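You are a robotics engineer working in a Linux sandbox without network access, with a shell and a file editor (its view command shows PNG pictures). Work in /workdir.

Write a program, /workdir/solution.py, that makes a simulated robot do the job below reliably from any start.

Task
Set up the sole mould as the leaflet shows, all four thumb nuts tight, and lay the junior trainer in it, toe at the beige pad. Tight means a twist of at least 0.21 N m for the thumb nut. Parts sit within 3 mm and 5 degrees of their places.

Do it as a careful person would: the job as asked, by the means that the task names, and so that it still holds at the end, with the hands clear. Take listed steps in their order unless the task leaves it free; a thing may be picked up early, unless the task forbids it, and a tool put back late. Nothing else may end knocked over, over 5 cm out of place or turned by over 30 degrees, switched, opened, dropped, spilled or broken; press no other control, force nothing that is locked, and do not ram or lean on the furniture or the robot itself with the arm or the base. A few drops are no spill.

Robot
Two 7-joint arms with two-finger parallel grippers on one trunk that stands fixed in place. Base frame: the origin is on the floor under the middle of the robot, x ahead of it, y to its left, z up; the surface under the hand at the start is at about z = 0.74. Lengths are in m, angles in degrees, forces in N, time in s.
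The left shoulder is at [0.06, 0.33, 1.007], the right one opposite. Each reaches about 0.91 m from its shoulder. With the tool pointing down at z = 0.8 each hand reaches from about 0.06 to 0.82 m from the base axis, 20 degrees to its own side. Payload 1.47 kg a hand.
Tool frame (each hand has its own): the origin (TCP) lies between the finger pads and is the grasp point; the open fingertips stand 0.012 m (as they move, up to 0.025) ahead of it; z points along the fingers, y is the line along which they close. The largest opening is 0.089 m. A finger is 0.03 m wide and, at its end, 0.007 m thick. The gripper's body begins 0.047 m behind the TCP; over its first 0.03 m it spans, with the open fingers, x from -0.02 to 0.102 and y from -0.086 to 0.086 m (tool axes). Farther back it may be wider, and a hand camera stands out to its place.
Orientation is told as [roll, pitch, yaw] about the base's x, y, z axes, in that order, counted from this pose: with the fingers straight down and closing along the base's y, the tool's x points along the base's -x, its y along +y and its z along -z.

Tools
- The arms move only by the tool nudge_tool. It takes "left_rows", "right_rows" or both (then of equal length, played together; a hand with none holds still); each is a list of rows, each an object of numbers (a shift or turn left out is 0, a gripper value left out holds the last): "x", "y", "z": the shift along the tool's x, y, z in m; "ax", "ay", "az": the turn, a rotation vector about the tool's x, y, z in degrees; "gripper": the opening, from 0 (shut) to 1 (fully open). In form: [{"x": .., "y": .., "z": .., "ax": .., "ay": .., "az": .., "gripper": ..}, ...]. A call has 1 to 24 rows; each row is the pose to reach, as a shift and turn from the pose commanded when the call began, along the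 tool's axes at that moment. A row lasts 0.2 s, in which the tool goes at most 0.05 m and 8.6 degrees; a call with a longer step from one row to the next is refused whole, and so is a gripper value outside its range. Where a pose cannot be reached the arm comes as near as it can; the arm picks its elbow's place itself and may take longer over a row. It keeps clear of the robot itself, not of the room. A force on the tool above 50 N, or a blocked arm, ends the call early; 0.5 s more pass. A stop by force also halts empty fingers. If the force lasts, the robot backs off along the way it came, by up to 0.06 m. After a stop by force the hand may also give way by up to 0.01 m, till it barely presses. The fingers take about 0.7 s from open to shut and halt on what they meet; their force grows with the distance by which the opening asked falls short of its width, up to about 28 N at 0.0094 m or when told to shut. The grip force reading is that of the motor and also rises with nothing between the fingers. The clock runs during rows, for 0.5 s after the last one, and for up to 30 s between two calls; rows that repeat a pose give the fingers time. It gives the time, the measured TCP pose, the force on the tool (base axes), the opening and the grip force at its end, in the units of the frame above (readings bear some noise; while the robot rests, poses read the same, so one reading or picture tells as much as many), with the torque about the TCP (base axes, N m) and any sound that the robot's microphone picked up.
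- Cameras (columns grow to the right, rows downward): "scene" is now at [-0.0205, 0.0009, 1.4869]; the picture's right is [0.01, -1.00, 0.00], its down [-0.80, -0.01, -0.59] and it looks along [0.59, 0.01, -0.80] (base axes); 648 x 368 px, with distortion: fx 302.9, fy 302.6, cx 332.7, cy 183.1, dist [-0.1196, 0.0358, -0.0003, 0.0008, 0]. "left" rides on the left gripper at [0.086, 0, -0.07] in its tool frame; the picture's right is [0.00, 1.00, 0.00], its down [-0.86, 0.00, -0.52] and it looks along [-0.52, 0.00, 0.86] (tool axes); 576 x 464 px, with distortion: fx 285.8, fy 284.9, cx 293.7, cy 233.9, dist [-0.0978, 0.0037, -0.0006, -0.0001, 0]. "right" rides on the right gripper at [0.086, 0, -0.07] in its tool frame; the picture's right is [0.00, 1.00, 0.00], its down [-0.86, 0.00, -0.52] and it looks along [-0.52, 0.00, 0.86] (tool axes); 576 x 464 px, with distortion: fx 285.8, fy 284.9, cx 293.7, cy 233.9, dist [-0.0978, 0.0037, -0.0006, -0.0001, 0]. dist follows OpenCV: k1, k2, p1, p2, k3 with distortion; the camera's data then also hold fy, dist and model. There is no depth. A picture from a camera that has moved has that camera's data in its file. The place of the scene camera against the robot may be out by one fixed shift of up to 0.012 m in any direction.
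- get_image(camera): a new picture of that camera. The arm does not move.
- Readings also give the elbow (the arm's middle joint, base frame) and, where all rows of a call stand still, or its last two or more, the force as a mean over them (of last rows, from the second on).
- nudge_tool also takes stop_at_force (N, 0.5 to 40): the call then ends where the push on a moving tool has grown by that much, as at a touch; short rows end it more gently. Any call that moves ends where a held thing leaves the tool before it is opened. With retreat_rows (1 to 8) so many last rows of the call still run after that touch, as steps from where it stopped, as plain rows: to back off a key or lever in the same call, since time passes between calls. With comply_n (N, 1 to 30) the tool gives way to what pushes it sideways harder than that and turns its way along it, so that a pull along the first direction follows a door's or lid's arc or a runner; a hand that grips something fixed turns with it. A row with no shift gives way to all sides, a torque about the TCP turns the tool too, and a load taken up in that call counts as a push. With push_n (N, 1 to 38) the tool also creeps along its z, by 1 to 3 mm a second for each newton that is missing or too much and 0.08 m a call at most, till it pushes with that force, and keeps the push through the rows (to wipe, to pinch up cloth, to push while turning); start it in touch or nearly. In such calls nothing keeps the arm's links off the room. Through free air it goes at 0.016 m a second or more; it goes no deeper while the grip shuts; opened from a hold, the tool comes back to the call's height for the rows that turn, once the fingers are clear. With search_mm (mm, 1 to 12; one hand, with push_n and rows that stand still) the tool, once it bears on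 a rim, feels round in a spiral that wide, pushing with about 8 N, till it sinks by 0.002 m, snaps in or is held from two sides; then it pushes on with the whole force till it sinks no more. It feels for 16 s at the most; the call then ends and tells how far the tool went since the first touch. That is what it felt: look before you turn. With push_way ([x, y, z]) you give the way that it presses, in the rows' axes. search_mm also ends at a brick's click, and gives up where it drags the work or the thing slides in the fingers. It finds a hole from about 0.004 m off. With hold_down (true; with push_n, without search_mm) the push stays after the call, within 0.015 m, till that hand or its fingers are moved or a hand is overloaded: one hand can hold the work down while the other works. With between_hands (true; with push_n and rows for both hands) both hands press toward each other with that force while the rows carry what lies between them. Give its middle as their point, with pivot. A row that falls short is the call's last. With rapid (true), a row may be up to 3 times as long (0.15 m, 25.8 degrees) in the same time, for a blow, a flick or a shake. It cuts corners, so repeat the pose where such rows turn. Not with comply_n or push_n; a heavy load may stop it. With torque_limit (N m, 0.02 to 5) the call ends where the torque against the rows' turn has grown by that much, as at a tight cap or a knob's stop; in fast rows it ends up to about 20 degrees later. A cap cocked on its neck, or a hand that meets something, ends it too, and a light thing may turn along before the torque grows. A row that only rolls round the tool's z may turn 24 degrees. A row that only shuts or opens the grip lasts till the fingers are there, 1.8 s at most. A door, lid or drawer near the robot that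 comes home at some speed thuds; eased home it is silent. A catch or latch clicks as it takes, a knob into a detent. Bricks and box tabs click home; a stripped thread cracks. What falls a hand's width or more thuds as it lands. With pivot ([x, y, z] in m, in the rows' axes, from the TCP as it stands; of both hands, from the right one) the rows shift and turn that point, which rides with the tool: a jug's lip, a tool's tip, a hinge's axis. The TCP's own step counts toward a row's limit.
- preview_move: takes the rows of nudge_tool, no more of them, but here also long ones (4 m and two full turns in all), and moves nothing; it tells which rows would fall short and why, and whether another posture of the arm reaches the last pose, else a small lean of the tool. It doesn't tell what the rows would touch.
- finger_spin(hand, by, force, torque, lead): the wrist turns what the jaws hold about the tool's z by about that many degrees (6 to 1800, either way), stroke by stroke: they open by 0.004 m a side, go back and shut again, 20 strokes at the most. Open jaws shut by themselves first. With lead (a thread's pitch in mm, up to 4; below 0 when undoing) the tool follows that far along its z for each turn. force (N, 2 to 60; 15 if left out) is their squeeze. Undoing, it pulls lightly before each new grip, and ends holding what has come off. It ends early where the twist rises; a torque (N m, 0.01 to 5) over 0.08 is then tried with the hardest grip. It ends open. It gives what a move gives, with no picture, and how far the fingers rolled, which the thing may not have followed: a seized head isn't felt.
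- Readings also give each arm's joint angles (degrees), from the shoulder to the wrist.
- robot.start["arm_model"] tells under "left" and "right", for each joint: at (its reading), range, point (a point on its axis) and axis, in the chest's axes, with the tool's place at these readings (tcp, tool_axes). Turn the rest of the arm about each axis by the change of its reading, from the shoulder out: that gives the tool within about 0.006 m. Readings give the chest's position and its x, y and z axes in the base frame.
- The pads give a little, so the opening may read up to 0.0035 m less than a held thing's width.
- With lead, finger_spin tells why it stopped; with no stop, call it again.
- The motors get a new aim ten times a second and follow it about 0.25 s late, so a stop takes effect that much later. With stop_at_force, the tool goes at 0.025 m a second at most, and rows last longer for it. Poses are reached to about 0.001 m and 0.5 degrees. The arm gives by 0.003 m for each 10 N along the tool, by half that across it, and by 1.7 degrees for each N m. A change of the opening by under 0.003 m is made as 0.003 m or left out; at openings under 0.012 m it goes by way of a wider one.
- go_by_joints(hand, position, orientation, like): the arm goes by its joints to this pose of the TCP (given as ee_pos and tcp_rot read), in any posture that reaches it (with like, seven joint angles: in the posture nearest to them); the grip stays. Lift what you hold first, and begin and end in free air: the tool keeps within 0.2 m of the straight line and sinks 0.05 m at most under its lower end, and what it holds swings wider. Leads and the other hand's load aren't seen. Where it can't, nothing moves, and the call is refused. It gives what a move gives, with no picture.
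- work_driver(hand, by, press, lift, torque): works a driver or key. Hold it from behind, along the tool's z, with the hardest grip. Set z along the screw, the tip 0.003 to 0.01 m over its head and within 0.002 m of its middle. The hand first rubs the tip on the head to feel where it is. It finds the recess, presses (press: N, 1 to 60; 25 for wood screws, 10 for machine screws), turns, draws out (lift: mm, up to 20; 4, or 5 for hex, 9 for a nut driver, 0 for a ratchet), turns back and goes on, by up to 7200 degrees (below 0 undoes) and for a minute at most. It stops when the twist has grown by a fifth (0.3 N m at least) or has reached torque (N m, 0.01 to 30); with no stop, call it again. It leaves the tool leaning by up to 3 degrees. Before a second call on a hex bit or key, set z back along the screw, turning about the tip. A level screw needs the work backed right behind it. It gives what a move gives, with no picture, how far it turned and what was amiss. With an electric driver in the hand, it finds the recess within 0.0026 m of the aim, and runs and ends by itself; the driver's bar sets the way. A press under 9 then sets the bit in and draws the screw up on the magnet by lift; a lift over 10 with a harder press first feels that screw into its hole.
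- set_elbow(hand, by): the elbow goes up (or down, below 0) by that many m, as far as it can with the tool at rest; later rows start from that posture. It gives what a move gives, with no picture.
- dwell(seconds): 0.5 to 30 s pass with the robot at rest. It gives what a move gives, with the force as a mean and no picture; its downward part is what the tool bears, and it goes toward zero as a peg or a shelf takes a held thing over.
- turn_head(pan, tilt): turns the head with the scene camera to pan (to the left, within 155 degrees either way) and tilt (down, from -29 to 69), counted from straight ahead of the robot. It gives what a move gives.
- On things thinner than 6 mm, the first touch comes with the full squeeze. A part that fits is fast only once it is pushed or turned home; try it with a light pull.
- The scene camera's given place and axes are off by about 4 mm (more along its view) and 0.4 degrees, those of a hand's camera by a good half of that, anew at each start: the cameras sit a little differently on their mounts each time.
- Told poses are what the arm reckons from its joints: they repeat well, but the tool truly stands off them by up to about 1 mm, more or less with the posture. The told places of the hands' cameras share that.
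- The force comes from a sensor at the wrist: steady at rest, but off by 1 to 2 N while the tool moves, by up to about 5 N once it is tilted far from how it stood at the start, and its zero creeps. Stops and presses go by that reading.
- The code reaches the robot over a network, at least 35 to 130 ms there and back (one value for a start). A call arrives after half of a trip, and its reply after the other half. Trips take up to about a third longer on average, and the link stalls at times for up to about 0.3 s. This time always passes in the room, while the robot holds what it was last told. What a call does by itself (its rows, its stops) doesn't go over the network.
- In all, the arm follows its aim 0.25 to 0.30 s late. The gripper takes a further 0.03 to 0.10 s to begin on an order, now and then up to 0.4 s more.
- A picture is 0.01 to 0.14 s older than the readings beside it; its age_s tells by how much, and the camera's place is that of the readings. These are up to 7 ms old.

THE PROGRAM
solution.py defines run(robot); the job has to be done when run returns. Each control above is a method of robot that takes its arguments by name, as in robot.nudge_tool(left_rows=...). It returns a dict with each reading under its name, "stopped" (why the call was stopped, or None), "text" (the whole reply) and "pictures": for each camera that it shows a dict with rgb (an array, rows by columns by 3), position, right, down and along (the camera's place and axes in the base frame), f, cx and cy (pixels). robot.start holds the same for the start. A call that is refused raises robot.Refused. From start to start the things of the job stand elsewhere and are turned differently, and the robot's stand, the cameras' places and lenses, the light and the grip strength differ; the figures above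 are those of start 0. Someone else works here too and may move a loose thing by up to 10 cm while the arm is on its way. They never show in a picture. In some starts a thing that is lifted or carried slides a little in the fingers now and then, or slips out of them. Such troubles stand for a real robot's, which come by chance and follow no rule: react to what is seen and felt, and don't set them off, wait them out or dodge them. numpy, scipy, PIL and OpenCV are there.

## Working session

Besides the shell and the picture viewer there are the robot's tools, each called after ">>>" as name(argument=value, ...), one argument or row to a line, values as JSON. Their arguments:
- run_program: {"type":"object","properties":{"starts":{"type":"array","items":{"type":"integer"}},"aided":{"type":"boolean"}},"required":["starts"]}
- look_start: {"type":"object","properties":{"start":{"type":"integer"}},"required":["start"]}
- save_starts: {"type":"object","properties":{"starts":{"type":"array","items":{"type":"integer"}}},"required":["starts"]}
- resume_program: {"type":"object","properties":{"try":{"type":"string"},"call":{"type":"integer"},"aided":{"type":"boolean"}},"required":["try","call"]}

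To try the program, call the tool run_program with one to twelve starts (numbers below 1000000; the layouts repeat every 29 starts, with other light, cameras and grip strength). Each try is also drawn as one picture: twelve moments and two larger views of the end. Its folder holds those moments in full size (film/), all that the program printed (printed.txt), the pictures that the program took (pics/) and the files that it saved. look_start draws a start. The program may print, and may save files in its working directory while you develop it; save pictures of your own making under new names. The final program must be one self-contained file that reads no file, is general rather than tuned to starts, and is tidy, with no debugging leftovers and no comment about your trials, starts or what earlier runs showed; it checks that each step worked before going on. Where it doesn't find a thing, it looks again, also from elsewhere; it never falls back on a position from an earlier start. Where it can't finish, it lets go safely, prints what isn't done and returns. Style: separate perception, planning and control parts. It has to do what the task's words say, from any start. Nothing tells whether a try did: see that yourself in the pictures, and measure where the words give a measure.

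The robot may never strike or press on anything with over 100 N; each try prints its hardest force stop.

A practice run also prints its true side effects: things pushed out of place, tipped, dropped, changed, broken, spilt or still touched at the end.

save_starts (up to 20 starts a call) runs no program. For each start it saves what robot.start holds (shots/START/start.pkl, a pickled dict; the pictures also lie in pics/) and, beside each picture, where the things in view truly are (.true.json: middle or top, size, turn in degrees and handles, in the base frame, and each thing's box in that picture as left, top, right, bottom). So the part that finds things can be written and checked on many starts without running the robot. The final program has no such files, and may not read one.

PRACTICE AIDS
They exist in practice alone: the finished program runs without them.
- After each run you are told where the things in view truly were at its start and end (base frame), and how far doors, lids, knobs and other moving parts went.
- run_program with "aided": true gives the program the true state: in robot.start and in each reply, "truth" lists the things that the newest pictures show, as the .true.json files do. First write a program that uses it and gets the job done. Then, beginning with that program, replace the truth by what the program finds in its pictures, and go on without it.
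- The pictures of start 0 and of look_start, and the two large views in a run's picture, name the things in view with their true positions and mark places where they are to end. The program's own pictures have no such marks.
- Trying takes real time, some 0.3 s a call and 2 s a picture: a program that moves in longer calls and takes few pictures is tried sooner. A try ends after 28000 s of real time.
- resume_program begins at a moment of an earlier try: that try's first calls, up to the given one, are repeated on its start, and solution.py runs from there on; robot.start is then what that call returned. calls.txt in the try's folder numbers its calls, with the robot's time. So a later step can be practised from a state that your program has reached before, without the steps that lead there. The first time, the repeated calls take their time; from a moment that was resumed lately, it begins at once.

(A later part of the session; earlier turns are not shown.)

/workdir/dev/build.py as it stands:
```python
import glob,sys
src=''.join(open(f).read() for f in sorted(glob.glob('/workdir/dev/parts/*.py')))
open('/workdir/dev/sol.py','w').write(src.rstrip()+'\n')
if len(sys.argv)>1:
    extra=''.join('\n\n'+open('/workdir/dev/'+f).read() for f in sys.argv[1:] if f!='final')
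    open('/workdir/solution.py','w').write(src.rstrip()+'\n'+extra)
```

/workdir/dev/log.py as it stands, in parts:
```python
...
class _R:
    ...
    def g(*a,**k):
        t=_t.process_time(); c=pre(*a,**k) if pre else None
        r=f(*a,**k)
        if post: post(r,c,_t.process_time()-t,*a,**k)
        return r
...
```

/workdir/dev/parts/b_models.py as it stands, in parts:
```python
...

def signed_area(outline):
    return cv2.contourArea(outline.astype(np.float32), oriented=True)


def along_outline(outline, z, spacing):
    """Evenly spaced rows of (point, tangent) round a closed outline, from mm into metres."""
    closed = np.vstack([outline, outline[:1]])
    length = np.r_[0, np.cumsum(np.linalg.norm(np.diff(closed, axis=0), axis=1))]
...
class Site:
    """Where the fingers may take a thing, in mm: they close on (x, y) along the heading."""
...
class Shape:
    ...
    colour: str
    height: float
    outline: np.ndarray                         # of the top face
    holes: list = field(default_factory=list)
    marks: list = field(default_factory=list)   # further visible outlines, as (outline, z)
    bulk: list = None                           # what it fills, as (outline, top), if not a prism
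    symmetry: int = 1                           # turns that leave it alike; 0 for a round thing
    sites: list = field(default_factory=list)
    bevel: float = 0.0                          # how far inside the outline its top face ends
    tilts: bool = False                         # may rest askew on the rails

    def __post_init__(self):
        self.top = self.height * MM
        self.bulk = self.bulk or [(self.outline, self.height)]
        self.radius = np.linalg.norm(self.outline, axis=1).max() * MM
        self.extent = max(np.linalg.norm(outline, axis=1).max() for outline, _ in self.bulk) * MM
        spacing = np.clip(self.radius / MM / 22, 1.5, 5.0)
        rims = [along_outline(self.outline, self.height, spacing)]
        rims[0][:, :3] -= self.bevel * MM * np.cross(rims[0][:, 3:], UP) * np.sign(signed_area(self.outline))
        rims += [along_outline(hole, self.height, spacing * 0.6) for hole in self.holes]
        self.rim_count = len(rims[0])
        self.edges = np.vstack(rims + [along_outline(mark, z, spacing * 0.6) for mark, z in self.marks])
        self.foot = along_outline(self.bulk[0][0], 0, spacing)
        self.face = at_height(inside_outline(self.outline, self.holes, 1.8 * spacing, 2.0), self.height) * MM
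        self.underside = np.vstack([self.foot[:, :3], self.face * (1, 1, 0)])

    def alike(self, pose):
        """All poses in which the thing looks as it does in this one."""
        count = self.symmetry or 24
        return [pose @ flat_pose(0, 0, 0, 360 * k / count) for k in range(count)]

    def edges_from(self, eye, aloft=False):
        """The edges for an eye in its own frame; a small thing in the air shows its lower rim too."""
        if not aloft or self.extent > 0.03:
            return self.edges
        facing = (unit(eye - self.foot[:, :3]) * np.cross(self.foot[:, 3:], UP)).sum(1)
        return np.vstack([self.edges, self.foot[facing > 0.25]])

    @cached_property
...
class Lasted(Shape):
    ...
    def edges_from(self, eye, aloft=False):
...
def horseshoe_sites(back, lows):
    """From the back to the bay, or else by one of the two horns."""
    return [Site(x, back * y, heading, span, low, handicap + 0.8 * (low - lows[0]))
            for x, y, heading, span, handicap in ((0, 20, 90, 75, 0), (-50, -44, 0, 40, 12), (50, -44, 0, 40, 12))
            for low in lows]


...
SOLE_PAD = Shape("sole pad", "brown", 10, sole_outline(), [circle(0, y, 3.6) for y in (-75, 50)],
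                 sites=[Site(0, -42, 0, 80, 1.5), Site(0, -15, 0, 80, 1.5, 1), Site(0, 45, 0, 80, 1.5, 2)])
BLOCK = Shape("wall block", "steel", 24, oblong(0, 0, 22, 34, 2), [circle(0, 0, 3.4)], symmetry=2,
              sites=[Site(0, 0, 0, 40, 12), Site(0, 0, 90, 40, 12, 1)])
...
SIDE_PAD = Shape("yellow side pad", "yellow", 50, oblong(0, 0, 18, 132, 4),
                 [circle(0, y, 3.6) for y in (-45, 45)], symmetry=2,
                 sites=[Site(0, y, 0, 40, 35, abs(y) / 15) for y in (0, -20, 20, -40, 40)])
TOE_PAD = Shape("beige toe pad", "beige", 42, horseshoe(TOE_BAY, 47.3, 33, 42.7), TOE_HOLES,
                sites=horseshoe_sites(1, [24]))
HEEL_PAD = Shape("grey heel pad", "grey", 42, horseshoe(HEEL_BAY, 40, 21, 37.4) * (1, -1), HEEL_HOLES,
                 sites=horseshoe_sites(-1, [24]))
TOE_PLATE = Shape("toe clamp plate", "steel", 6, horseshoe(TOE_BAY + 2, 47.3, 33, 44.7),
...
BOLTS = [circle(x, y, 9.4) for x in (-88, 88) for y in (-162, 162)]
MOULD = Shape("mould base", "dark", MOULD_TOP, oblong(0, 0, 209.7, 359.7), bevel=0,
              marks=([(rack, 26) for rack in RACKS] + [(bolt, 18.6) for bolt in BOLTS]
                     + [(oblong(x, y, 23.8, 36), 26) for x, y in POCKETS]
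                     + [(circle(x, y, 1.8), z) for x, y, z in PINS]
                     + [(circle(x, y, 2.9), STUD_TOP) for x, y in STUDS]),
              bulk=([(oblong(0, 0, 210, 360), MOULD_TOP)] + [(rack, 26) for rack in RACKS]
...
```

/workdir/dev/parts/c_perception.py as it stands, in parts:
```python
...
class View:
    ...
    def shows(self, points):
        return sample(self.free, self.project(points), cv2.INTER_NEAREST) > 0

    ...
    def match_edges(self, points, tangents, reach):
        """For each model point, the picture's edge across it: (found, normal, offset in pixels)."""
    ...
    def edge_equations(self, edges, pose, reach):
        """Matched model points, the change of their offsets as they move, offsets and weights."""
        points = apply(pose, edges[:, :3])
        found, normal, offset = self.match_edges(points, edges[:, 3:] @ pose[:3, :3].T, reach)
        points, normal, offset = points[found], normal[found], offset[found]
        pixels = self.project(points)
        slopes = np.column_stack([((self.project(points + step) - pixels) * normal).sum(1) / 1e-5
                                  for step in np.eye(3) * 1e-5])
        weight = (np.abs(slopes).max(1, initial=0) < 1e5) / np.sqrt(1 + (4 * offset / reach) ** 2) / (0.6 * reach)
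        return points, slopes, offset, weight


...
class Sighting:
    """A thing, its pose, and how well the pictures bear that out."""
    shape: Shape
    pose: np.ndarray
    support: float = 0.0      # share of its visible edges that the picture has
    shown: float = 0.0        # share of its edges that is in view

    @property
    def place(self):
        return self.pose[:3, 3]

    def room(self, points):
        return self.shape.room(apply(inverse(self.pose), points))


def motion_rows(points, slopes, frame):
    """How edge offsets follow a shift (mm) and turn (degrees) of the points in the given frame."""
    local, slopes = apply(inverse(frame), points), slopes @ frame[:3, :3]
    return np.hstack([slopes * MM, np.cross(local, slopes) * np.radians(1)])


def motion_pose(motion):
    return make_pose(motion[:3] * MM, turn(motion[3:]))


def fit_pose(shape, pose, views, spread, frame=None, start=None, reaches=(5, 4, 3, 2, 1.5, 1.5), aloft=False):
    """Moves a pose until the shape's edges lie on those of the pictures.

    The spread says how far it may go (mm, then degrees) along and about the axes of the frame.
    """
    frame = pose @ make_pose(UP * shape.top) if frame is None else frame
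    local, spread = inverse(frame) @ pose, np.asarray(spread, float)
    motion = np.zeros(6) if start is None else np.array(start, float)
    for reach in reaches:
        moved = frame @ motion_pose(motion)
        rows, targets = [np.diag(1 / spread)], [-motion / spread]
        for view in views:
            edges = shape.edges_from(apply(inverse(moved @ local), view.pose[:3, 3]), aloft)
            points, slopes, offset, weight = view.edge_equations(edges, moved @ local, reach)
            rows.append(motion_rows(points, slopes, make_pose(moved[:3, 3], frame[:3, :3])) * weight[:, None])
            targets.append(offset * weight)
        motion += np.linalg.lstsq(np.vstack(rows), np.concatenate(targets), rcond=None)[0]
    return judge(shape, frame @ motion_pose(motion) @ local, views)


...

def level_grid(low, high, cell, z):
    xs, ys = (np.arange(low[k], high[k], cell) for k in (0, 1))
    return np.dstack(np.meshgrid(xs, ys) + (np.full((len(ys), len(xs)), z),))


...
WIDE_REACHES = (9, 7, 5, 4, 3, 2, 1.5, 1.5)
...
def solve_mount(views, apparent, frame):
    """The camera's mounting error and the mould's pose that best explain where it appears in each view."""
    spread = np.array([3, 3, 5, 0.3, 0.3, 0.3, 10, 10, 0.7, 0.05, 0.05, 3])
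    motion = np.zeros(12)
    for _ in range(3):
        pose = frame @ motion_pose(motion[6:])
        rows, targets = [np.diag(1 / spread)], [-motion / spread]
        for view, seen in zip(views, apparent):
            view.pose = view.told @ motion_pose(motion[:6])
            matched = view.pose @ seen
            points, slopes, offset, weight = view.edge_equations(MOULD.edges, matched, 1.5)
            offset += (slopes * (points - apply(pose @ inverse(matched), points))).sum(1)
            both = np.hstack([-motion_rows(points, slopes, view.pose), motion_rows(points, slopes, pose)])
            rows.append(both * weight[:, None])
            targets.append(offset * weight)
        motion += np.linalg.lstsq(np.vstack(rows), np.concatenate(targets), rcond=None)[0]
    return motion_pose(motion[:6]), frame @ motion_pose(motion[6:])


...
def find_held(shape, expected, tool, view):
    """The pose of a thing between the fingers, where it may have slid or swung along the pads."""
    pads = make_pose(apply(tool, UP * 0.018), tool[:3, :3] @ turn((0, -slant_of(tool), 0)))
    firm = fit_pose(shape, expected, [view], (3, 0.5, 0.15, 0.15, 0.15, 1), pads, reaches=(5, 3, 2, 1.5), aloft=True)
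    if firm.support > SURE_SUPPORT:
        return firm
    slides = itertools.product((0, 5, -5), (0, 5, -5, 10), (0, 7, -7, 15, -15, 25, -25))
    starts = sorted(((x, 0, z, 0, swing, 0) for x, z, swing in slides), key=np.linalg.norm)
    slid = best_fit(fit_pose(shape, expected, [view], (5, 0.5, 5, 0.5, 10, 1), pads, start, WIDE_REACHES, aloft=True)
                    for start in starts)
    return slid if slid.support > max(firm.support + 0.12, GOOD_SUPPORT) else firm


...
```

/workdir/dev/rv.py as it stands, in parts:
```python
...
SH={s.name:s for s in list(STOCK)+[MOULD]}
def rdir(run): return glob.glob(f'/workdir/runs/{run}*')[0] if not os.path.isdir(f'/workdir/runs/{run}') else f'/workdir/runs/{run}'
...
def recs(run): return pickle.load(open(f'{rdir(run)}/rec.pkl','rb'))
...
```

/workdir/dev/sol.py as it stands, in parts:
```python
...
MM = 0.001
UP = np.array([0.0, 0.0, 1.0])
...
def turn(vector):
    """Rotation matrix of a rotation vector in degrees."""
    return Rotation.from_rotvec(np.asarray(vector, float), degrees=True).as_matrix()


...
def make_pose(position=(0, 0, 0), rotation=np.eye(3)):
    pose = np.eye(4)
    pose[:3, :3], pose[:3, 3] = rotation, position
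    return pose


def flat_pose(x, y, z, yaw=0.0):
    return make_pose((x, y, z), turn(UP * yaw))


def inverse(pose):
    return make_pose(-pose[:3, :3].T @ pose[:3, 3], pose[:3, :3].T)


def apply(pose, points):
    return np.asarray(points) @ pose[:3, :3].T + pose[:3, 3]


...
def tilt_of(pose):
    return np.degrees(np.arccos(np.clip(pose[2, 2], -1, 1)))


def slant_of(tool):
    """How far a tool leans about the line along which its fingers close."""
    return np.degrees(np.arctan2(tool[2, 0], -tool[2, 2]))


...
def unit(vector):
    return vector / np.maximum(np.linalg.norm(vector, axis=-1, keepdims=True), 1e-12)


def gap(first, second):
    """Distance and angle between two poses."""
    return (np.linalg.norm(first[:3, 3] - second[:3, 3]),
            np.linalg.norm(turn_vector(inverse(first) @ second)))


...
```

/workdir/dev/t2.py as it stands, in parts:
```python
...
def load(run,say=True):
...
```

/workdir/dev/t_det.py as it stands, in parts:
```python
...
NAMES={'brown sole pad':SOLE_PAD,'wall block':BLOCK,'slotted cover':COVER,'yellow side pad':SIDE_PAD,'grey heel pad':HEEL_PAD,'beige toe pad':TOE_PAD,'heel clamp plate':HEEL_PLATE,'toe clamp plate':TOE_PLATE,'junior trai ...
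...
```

```bash
cd /workdir/dev; python3 - <<'EOF'
p='parts/b_models.py'; s=open(p).read()
s=s.replace('''        rims[0][:, :3] -= self.bevel * MM * np.cross(rims[0][:, 3:], UP) * np.sign(signed_area(self.outline))
''','')
s=s.replace('''    bevel: float = 0.0                          # how far inside the outline its top face ends
''','''    soft: bool = False                          # squashes in the grip
''')
s=s.replace(" bevel=0,","")
s=s.replace('''def signed_area(outline):
    return cv2.contourArea(outline.astype(np.float32), oriented=True)


def along_outline(outline, z, spacing):
    """Evenly spaced rows of (point, tangent) round a closed outline, from mm into metres."""
    closed''','''def along_outline(outline, z, spacing, hole=False):
    """Evenly spaced rows of (point, tangent) round an outline, material to the left, from mm into metres."""
    if (cv2.contourArea(outline.astype(np.float32), oriented=True) < 0) != hole:
        outline = outline[::-1]
    closed''')
s=s.replace("along_outline(hole, self.height, spacing * 0.6) for","along_outline(hole, self.height, spacing * 0.6, hole=True) for")
s=s.replace("Site(0, 45, 0, 80, 1.5, 2)])","Site(0, 45, 0, 80, 1.5, 2)],\n                 soft=True)")
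s=s.replace("for y in (-45, 45)], symmetry=2,","for y in (-45, 45)], symmetry=2, soft=True,")
s=s.replace("sites=horseshoe_sites(1, [24]))","sites=horseshoe_sites(1, [24]), soft=True)").replace("sites=horseshoe_sites(-1, [24]))","sites=horseshoe_sites(-1, [24]), soft=True)")
s=s.replace('''    def edges_from(self, eye, aloft=False):
        """The edges for an eye in its own frame; a small thing in the air shows its lower rim too."""
        if not aloft or self.extent > 0.03:
            return self.edges
        facing = (unit(eye - self.foot[:, :3]) * np.cross(self.foot[:, 3:], UP)).sum(1)
        return np.vstack([self.edges, self.foot[facing > 0.25]])
''','''    def edges_from(self, eye, aloft=False):
        """The edges for an eye in its own frame; a small thing in the air shows its lower rim too."""
        if not aloft or self.extent > 0.03:
            return self.edges.copy()
        facing = (unit(eye - self.foot[:, :3]) * np.cross(self.foot[:, 3:], UP)).sum(1)
        return np.vstack([self.edges, self.foot[facing > 0.25]])
''')
open(p,'w').write(s)

p='parts/c_perception.py'; s=open(p).read()
s=s.replace('''        """Matched model points, the change of their offsets as they move, offsets and weights."""''','''        """Which model points are matched, where they are, how their offsets follow them, offsets and weights."""''')
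s=s.replace("        return points, slopes, offset, weight","        return found, points, slopes, offset, weight")
s=s.replace("            points, slopes, offset, weight = view.edge_equations(MOULD.edges","            _, points, slopes, offset, weight = view.edge_equations(MOULD.edges")
a=s.index('def fit_pose'); b=s.index('def level_grid')
s=s[:a]+'''def seen_edges(shape, pose, view, warp=(0, 0), pads=None):
    """The shape's edges for this view, and how they move with each part of the warp.

    The warp's first part (mm) swells the outlines, as bevels and glare do; its second (per cent)
    squashes the thing toward the middle between the pads, whose pose is given in its own frame.
    """
    edges = shape.edges_from(apply(inverse(pose), view.pose[:3, 3]), aloft=pads is not None)
    fields = np.zeros((2, len(edges), 3))
    if shape is not MOULD:
        fields[0] = np.cross(edges[:, 3:], UP) * MM
    if pads is not None and shape.soft:
        fields[1] = -0.01 * np.outer((edges[:, :3] - pads[:3, 3]) @ pads[:3, 1], pads[:3, 1])
    edges[:, :3] += np.tensordot(warp, fields, 1)
    return edges, fields


def fit_pose(shape, pose, views, spread, start=np.zeros(6), reaches=(5, 4, 3, 2, 1.5, 1.5), pads=None):
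    """Moves a pose until the shape's edges lie on those of the pictures.

    The spread says how far it may go (mm, then degrees) along and about its own axes, or for a
    held thing those of the pads.
    """
    frame = pose @ make_pose(UP * shape.top) if pads is None else pads
    local, spread = inverse(frame) @ pose, np.r_[spread, 0.25, 3.0]
    pads = None if pads is None else inverse(local)
    motion = np.r_[start, 0.0, 2.5 * shape.soft]
    for reach in reaches:
        moved = frame @ motion_pose(motion[:6])
        pose = moved @ local
        rows, targets = [np.diag(1 / spread)], [-motion / spread]
        for view in views:
            edges, fields = seen_edges(shape, pose, view, motion[6:], pads)
            found, points, slopes, offset, weight = view.edge_equations(edges, pose, reach)
            warping = (fields[:, found] * (slopes @ pose[:3, :3])).sum(2).T
            moving = motion_rows(points, slopes, make_pose(moved[:3, 3], frame[:3, :3]))
            rows.append(np.hstack([moving, warping]) * weight[:, None])
            targets.append(offset * weight)
        motion += np.linalg.lstsq(np.vstack(rows), np.concatenate(targets), rcond=None)[0]
        motion[6] = np.clip(motion[6], -0.5, 0.3)
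    return judge(shape, frame @ motion_pose(motion[:6]) @ local, views, motion[6:], pads)


def judge(shape, pose, views, warp=(0, 0), pads=None):
    """How well the edges of the pictures bear out the shape at this pose."""
    rim = np.arange(len(shape.edges)) < shape.rim_count
    hits, seen, shown = np.zeros(len(rim)), np.zeros(len(rim)), 0.0
    for view in views:
        edges = seen_edges(shape, pose, view, warp, pads)[0][:len(rim)]
        points = apply(pose, edges[:, :3])
        found, _, offset = view.match_edges(points, edges[:, 3:] @ pose[:3, :3].T, 2.5)
        leeway = np.maximum(0.8, 0.00045 * view.focal[0] / np.linalg.norm(points - view.pose[:3, 3], axis=1))
        hits += found & (np.abs(offset) < leeway)
        seen += view.shows(points)
        shown = max(shown, view.shows(points).mean())
    support = hits[rim].sum() / max(seen[rim].sum(), 1)
    if seen[~rim].sum() >= 5:
        support = 0.6 * support + 0.4 * hits[~rim].sum() / seen[~rim].sum()
    return Sighting(shape, pose, support, shown, warp)


'''+s[b:]
s=s.replace("    shown: float = 0.0        # share of its edges that is in view\n","    shown: float = 0.0        # share of its edges that is in view\n    warp: tuple = (0, 0)\n")
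s=s.replace("(3, 0.5, 0.15, 0.15, 0.15, 1), pads, reaches=(5, 3, 2, 1.5), aloft=True)","(3, 0.3, 0.3, 0.15, 0.3, 0.6), reaches=(6, 4, 3, 2, 1.5), pads=pads)")
s=s.replace("(5, 0.5, 5, 0.5, 10, 1), pads, start, WIDE_REACHES, aloft=True)","(5, 0.3, 5, 0.3, 10, 0.6), start, WIDE_REACHES, pads)")
open(p,'w').write(s)
EOF
python3 build.py; cat > t11.py <<'EOF'
from rv import *
import re
def offsets(run):
    st=pickle.load(open(rdir(run)+'/states.pkl','rb')); return list(st.values())[0]['moulds']
def nearest(r,sh,P):
    T=[t for t in r['truth'] if NAMES.get(t['name']) is sh]; c=apply(P,UP*sh.top/2)
    return min(T,key=lambda t:np.linalg.norm(c-t['centre']))
for run in sys.argv[1:]:
    mo=offsets(run); R=[r for r in recs(run) if r['n']<260]
    for r in R:
        sh=SH[r['shape']]; v=view(run,r); t=nearest(r,sh,r['got']); fl=mo['left'][2,3] if sh is BLOCK else mo['right'][2,3]
        P=flat_pose(*t['centre'][:2],t['centre'][2]-sh.top/2+fl-.74,t['yaw']); P=min(sh.alike(P),key=lambda p:gap(p,r['got'])[1])
        if r['kind']=='held':
            if r['n']%3: continue
            T=r['tool']; pads=make_pose(apply(T,UP*.018),T[:3,:3]@turn((0,-slant_of(T),0)))
            f=fit_pose(sh,P,[v],(3,1,.3,.15,.3,1),reaches=(6,4,3,2,1.5),pads=pads); g=fit_pose(sh,f.pose,[v],(5,1,5,.3,10,1),reaches=(3,2,1.5,1.5),pads=pads)
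        else:
            f=fit_pose(sh,P,[v],(3,3,.15,.1,.1,3)); g=fit_pose(sh,f.pose,[v],(5,5,8,8,8,8))
        print(r['n'],r['kind'],sh.name[:5],'%.2f'%f.support,(f.place-P[:3,3])*1000,np.array(f.warp),'| free %.2f'%g.support,(g.place-f.place)*1000,'%.1f'%tilt_of(g.pose),np.array(g.warp))
EOF
python3 t11.py 009_start1 | head -50
```

```text
42 check sole  0.94 [ 0.87  0.7  -0.05] [-0.06  0.  ] | free 1.00 [-0.31  0.01 -0.97] 0.3 [0.1 0. ]
44 check sole  0.73 [ 0.52  0.97 -0.07] [-0.24  0.  ] | free 0.96 [-0.37  0.01 -1.46] 0.3 [0.06 0.  ]
51 held sole  0.73 [0.47 0.39 0.17] [0.03 3.36] | free 1.00 [-1.12  0.01 -0.23] 1.1 [0.   3.38]
60 held sole  1.00 [-0.36  0.24 -0.24] [-0.    3.77] | free 1.00 [ 0.01 -0.01 -0.43] 0.2 [0.01 3.28]
68 near sole  0.94 [ 0.28  0.   -0.06] [-0.01  0.  ] | free 0.96 [-0.26 -0.   -0.31] 0.2 [0.05 0.  ]
70 check wall  1.00 [ 0.65 -0.67 -0.01] [0.12 0.  ] | free 1.00 [-0.46 -0.77 -1.44] 0.9 [0.2 0. ]
72 check wall  1.00 [ 0.34 -0.74 -0.02] [0.12 0.  ] | free 1.00 [-0.37 -0.03 -0.51] 0.5 [0.18 0.  ]
81 held wall  1.00 [ 0.24  0.37 -0.19] [0.06 0.  ] | free 1.00 [-0.56  0.07 -0.75] 0.4 [0.17 0.  ]
85 near wall  1.00 [-0.02  0.62 -0.02] [0.13 0.  ] | free 1.00 [-1.35 -0.27 -1.72] 0.8 [0.23 0.  ]
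87 check wall  1.00 [-0.    0.63 -0.01] [0.15 0.  ] | free 1.00 [-1.13 -0.01 -2.13] 0.2 [0.28 0.  ]
89 check wall  1.00 [ 0.21  0.7  -0.03] [0.07 0.  ] | free 1.00 [-1.47  0.11 -1.67] 0.6 [0.19 0.  ]
96 held wall  1.00 [ 0.24  0.32 -0.12] [0.16 0.  ] | free 1.00 [-0.65  0.02 -0.55] 0.5 [0.18 0.  ]
105 held wall  1.00 [-0.03 -0.27 -0.06] [0.19 0.  ] | free 1.00 [-0.66  0.02 -0.45] 0.9 [0.19 0.  ]
111 near wall  1.00 [ 0.6   0.62 -0.02] [0.14 0.  ] | free 1.00 [-1.09 -0.03 -1.68] 0.0 [0.27 0.  ]
113 check wall  0.98 [ 0.68  0.64 -0.01] [0.16 0.  ] | free 1.00 [-1.56 -0.08 -2.63] 0.7 [0.28 0.  ]
115 check wall  1.00 [ 0.58  0.56 -0.03] [0.05 0.  ] | free 1.00 [-1.65 -0.05 -1.92] 0.5 [0.2 0. ]
120 held wall  1.00 [ 0.44  0.06 -0.19] [0.09 0.  ] | free 1.00 [-0.58  0.   -0.66] 0.1 [0.16 0.  ]
129 held wall  1.00 [ 0.84  0.25 -0.11] [0.13 0.  ] | free 1.00 [-1.13  0.04 -0.93] 0.9 [0.19 0.  ]
137 near wall  1.00 [ 0.1   0.99 -0.03] [0.08 0.  ] | free 1.00 [-0.91 -0.03 -1.56] 0.2 [0.22 0.  ]
139 check wall  1.00 [ 0.25  0.74 -0.01] [0.15 0.  ] | free 0.99 [-1.2   0.09 -2.19] 0.3 [0.28 0.  ]
141 check wall  1.00 [ 0.31  0.65 -0.03] [0.03 0.  ] | free 1.00 [-1.36 -0.14 -1.76] 0.4 [0.2 0. ]
150 held wall  1.00 [ 0.04 -0.15 -0.16] [0.1 0. ] | free 1.00 [-0.35 -0.05 -0.88] 1.4 [0.17 0.  ]
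158 near wall  1.00 [ 0.82  0.73 -0.03] [0.08 0.  ] | free 1.00 [-0.87 -0.09 -1.67] 0.4 [0.22 0.  ]
160 check wall  1.00 [ 0.66  0.42 -0.01] [0.2 0. ] | free 1.00 [-0.72 -0.05 -1.56] 0.2 [0.3 0. ]
162 check wall  0.95 [ 0.93  0.78 -0.03] [-0.03  0.  ] | free 1.00 [-1.93  0.11 -2.56] 0.4 [0.21 0.  ]
171 held wall  1.00 [ 0.27 -0.13 -0.09] [0.18 0.  ] | free 1.00 [-0.78 -0.01 -0.58] 0.9 [0.2 0. ]
174 held wall  1.00 [ 0.58  0.52 -0.07] [0.19 0.  ] | free 1.00 [-0.71  0.01 -0.49] 0.9 [0.19 0.  ]
177 held wall  1.00 [ 0.81  0.33 -0.06] [0.2 0. ] | free 1.00 [-1.25 -0.01 -0.9 ] 1.4 [0.2 0. ]
187 near wall  0.99 [ 0.4   0.62 -0.02] [0.11 0.  ] | free 0.99 [-1.84 -0.26 -2.34] 1.0 [0.25 0.  ]
189 check wall  1.00 [-0.08  0.77 -0.02] [0.15 0.  ] | free 1.00 [-0.63 -0.39 -1.95] 1.3 [0.3 0. ]
191 check wall  0.97 [ 0.15  0.51 -0.03] [0. 0.] | free 1.00 [-1.72 -0.14 -2.26] 0.3 [0.21 0.  ]
198 held wall  1.00 [ 0.71  0.17 -0.16] [0.14 0.  ] | free 1.00 [-1.07  0.02 -0.96] 0.5 [0.18 0.  ]
210 held wall  1.00 [ 0.12  0.17 -0.05] [0.19 0.  ] | free 1.00 [-0.55  0.03 -0.33] 1.0 [0.18 0.  ]
223 near wall  1.00 [ 0.59 -0.05 -0.02] [0.14 0.  ] | free 0.99 [-1.29 -0.12 -1.69] 0.7 [0.23 0.  ]
225 check wall  0.97 [ 0.88 -0.16 -0.01] [0.18 0.  ] | free 0.99 [-1.84  0.58 -2.92] 1.8 [0.3 0. ]
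227 check wall  1.00 [ 0.64 -0.1  -0.04] [0.02 0.  ] | free 1.00 [-1.02  0.07 -1.5 ] 0.3 [0.17 0.  ]
234 held wall  1.00 [ 0.76 -0.1  -0.1 ] [0.16 0.  ] | free 1.00 [-1.59 -0.01 -1.29] 1.0 [0.18 0.  ]
248 near wall  0.99 [-0.49  0.11 -0.02] [0.13 0.  ] | free 0.99 [-1.05  0.1  -1.55] 0.3 [0.23 0.  ]
250 check wall  1.00 [ 0.    0.01 -0.01] [0.21 0.  ] | free 1.00 [-0.32 -0.37 -0.84] 0.9 [0.27 0.  ]
252 check wall  0.97 [-0.17  0.13 -0.03] [0. 0.] | free 1.00 [-1.85  0.01 -2.29] 0.5 [0.2 0. ]
```

```bash
cd /workdir && ls -la dev dev/parts runs 2>/dev/null | head -100 && wc -l dev/parts/*.py
```

```text
dev:
total 232
drwxr-xr-x 3 agent agent  4096 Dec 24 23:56 .
drwxr-xr-x 8 agent agent  4096 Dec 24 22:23 ..
-rw-r--r-- 1 agent agent  2733 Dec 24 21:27 ba.py
-rw-r--r-- 1 agent agent   336 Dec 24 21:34 build.py
-rw-r--r-- 1 agent agent  1642 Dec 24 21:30 colours.py
-rw-r--r-- 1 agent agent  4716 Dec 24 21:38 exp1.py
-rw-r--r-- 1 agent agent  1372 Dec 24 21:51 exp2.py
-rw-r--r-- 1 agent agent  1787 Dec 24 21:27 fitbase.py
-rw-r--r-- 1 agent agent  4220 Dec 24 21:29 fitparts.py
-rw-r--r-- 1 agent agent  2112 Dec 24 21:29 fitpins.py
-rw-r--r-- 1 agent agent  2836 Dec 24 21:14 lib0.py
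-rw-r--r-- 1 agent agent  2740 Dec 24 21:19 lib1.py
-rw-r--r-- 1 agent agent  6808 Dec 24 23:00 log.py
-rw-r--r-- 1 agent agent   318 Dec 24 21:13 mont.py
-rw-r--r-- 1 agent agent    93 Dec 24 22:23 only_survey.py
-rw-r--r-- 1 agent agent   793 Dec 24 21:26 orth.py
drwxr-xr-x 2 agent agent  4096 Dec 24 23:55 parts
-rw-r--r-- 1 agent agent  3528 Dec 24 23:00 refine.py
-rw-r--r-- 1 agent agent  2052 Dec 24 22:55 rv.py
-rw-r--r-- 1 agent agent 82598 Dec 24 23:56 sol.py
-rw-r--r-- 1 agent agent   290 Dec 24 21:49 t1.py
-rw-r--r-- 1 agent agent   596 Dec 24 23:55 t10.py
-rw-r--r-- 1 agent agent  1268 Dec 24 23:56 t11.py
-rw-r--r-- 1 agent agent  1142 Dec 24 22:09 t2.py
-rw-r--r-- 1 agent agent   555 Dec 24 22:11 t3.py
-rw-r--r-- 1 agent agent   939 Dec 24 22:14 t4.py
-rw-r--r-- 1 agent agent  1854 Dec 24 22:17 t5.py
-rw-r--r-- 1 agent agent   725 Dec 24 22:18 t6.py
-rw-r--r-- 1 agent agent   642 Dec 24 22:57 t7.py
-rw-r--r-- 1 agent agent   581 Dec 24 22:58 t8.py
-rw-r--r-- 1 agent agent  1071 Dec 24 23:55 t9.py
-rw-r--r-- 1 agent agent  1360 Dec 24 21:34 t_det.py
-rw-r--r-- 1 agent agent  2633 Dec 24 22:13 t_shoe.py
-rw-r--r-- 1 agent agent   389 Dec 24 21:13 truth.py
-rw-r--r-- 1 agent agent   291 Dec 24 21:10 up.py

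dev/parts:
total 100
drwxr-xr-x 2 agent agent  4096 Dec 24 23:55 .
drwxr-xr-x 3 agent agent  4096 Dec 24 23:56 ..
-rw-r--r-- 1 agent agent  3515 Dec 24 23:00 a_geometry.py
-rw-r--r-- 1 agent agent 14925 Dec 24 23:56 b_models.py
-rw-r--r-- 1 agent agent 26710 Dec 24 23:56 c_perception.py
-rw-r--r-- 1 agent agent  4706 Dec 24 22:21 d_kin.py
-rw-r--r-- 1 agent agent 11780 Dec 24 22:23 e_planner.py
-rw-r--r-- 1 agent agent 10491 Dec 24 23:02 f_control.py
-rw-r--r-- 1 agent agent 10471 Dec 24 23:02 g_job.py

runs:
total 64
drwxr-xr-x 16 agent agent 4096 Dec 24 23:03 .
drwxr-xr-x  8 agent agent 4096 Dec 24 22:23 ..
drwxr-xr-x  3 agent agent 4096 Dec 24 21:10 002_start1
drwxr-xr-x  4 agent agent 4096 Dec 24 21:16 004_start0
drwxr-xr-x  4 agent agent 4096 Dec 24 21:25 005_start0
drwxr-xr-x  4 agent agent 4096 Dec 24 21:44 006_start0
drwxr-xr-x  4 agent agent 4096 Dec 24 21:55 007_start1
drwxr-xr-x  4 agent agent 4096 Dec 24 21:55 007_start13
drwxr-xr-x  4 agent agent 4096 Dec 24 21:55 007_start20
drwxr-xr-x  4 agent agent 4096 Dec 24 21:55 007_start9
drwxr-xr-x  4 agent agent 4096 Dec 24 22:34 008_start0
drwxr-xr-x  4 agent agent 4096 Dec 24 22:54 008_start13
drwxr-xr-x  4 agent agent 4096 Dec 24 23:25 009_start0
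drwxr-xr-x  4 agent agent 4096 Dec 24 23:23 009_start1
drwxr-xr-x  4 agent agent 4096 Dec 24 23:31 009_start13
drwxr-xr-x  4 agent agent 4096 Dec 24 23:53 009_start5
  114 dev/parts/a_geometry.py
  304 dev/parts/b_models.py
  510 dev/parts/c_perception.py
  103 dev/parts/d_kin.py
  261 dev/parts/e_planner.py
  244 dev/parts/f_control.py
  235 dev/parts/g_job.py
 1771 total
```

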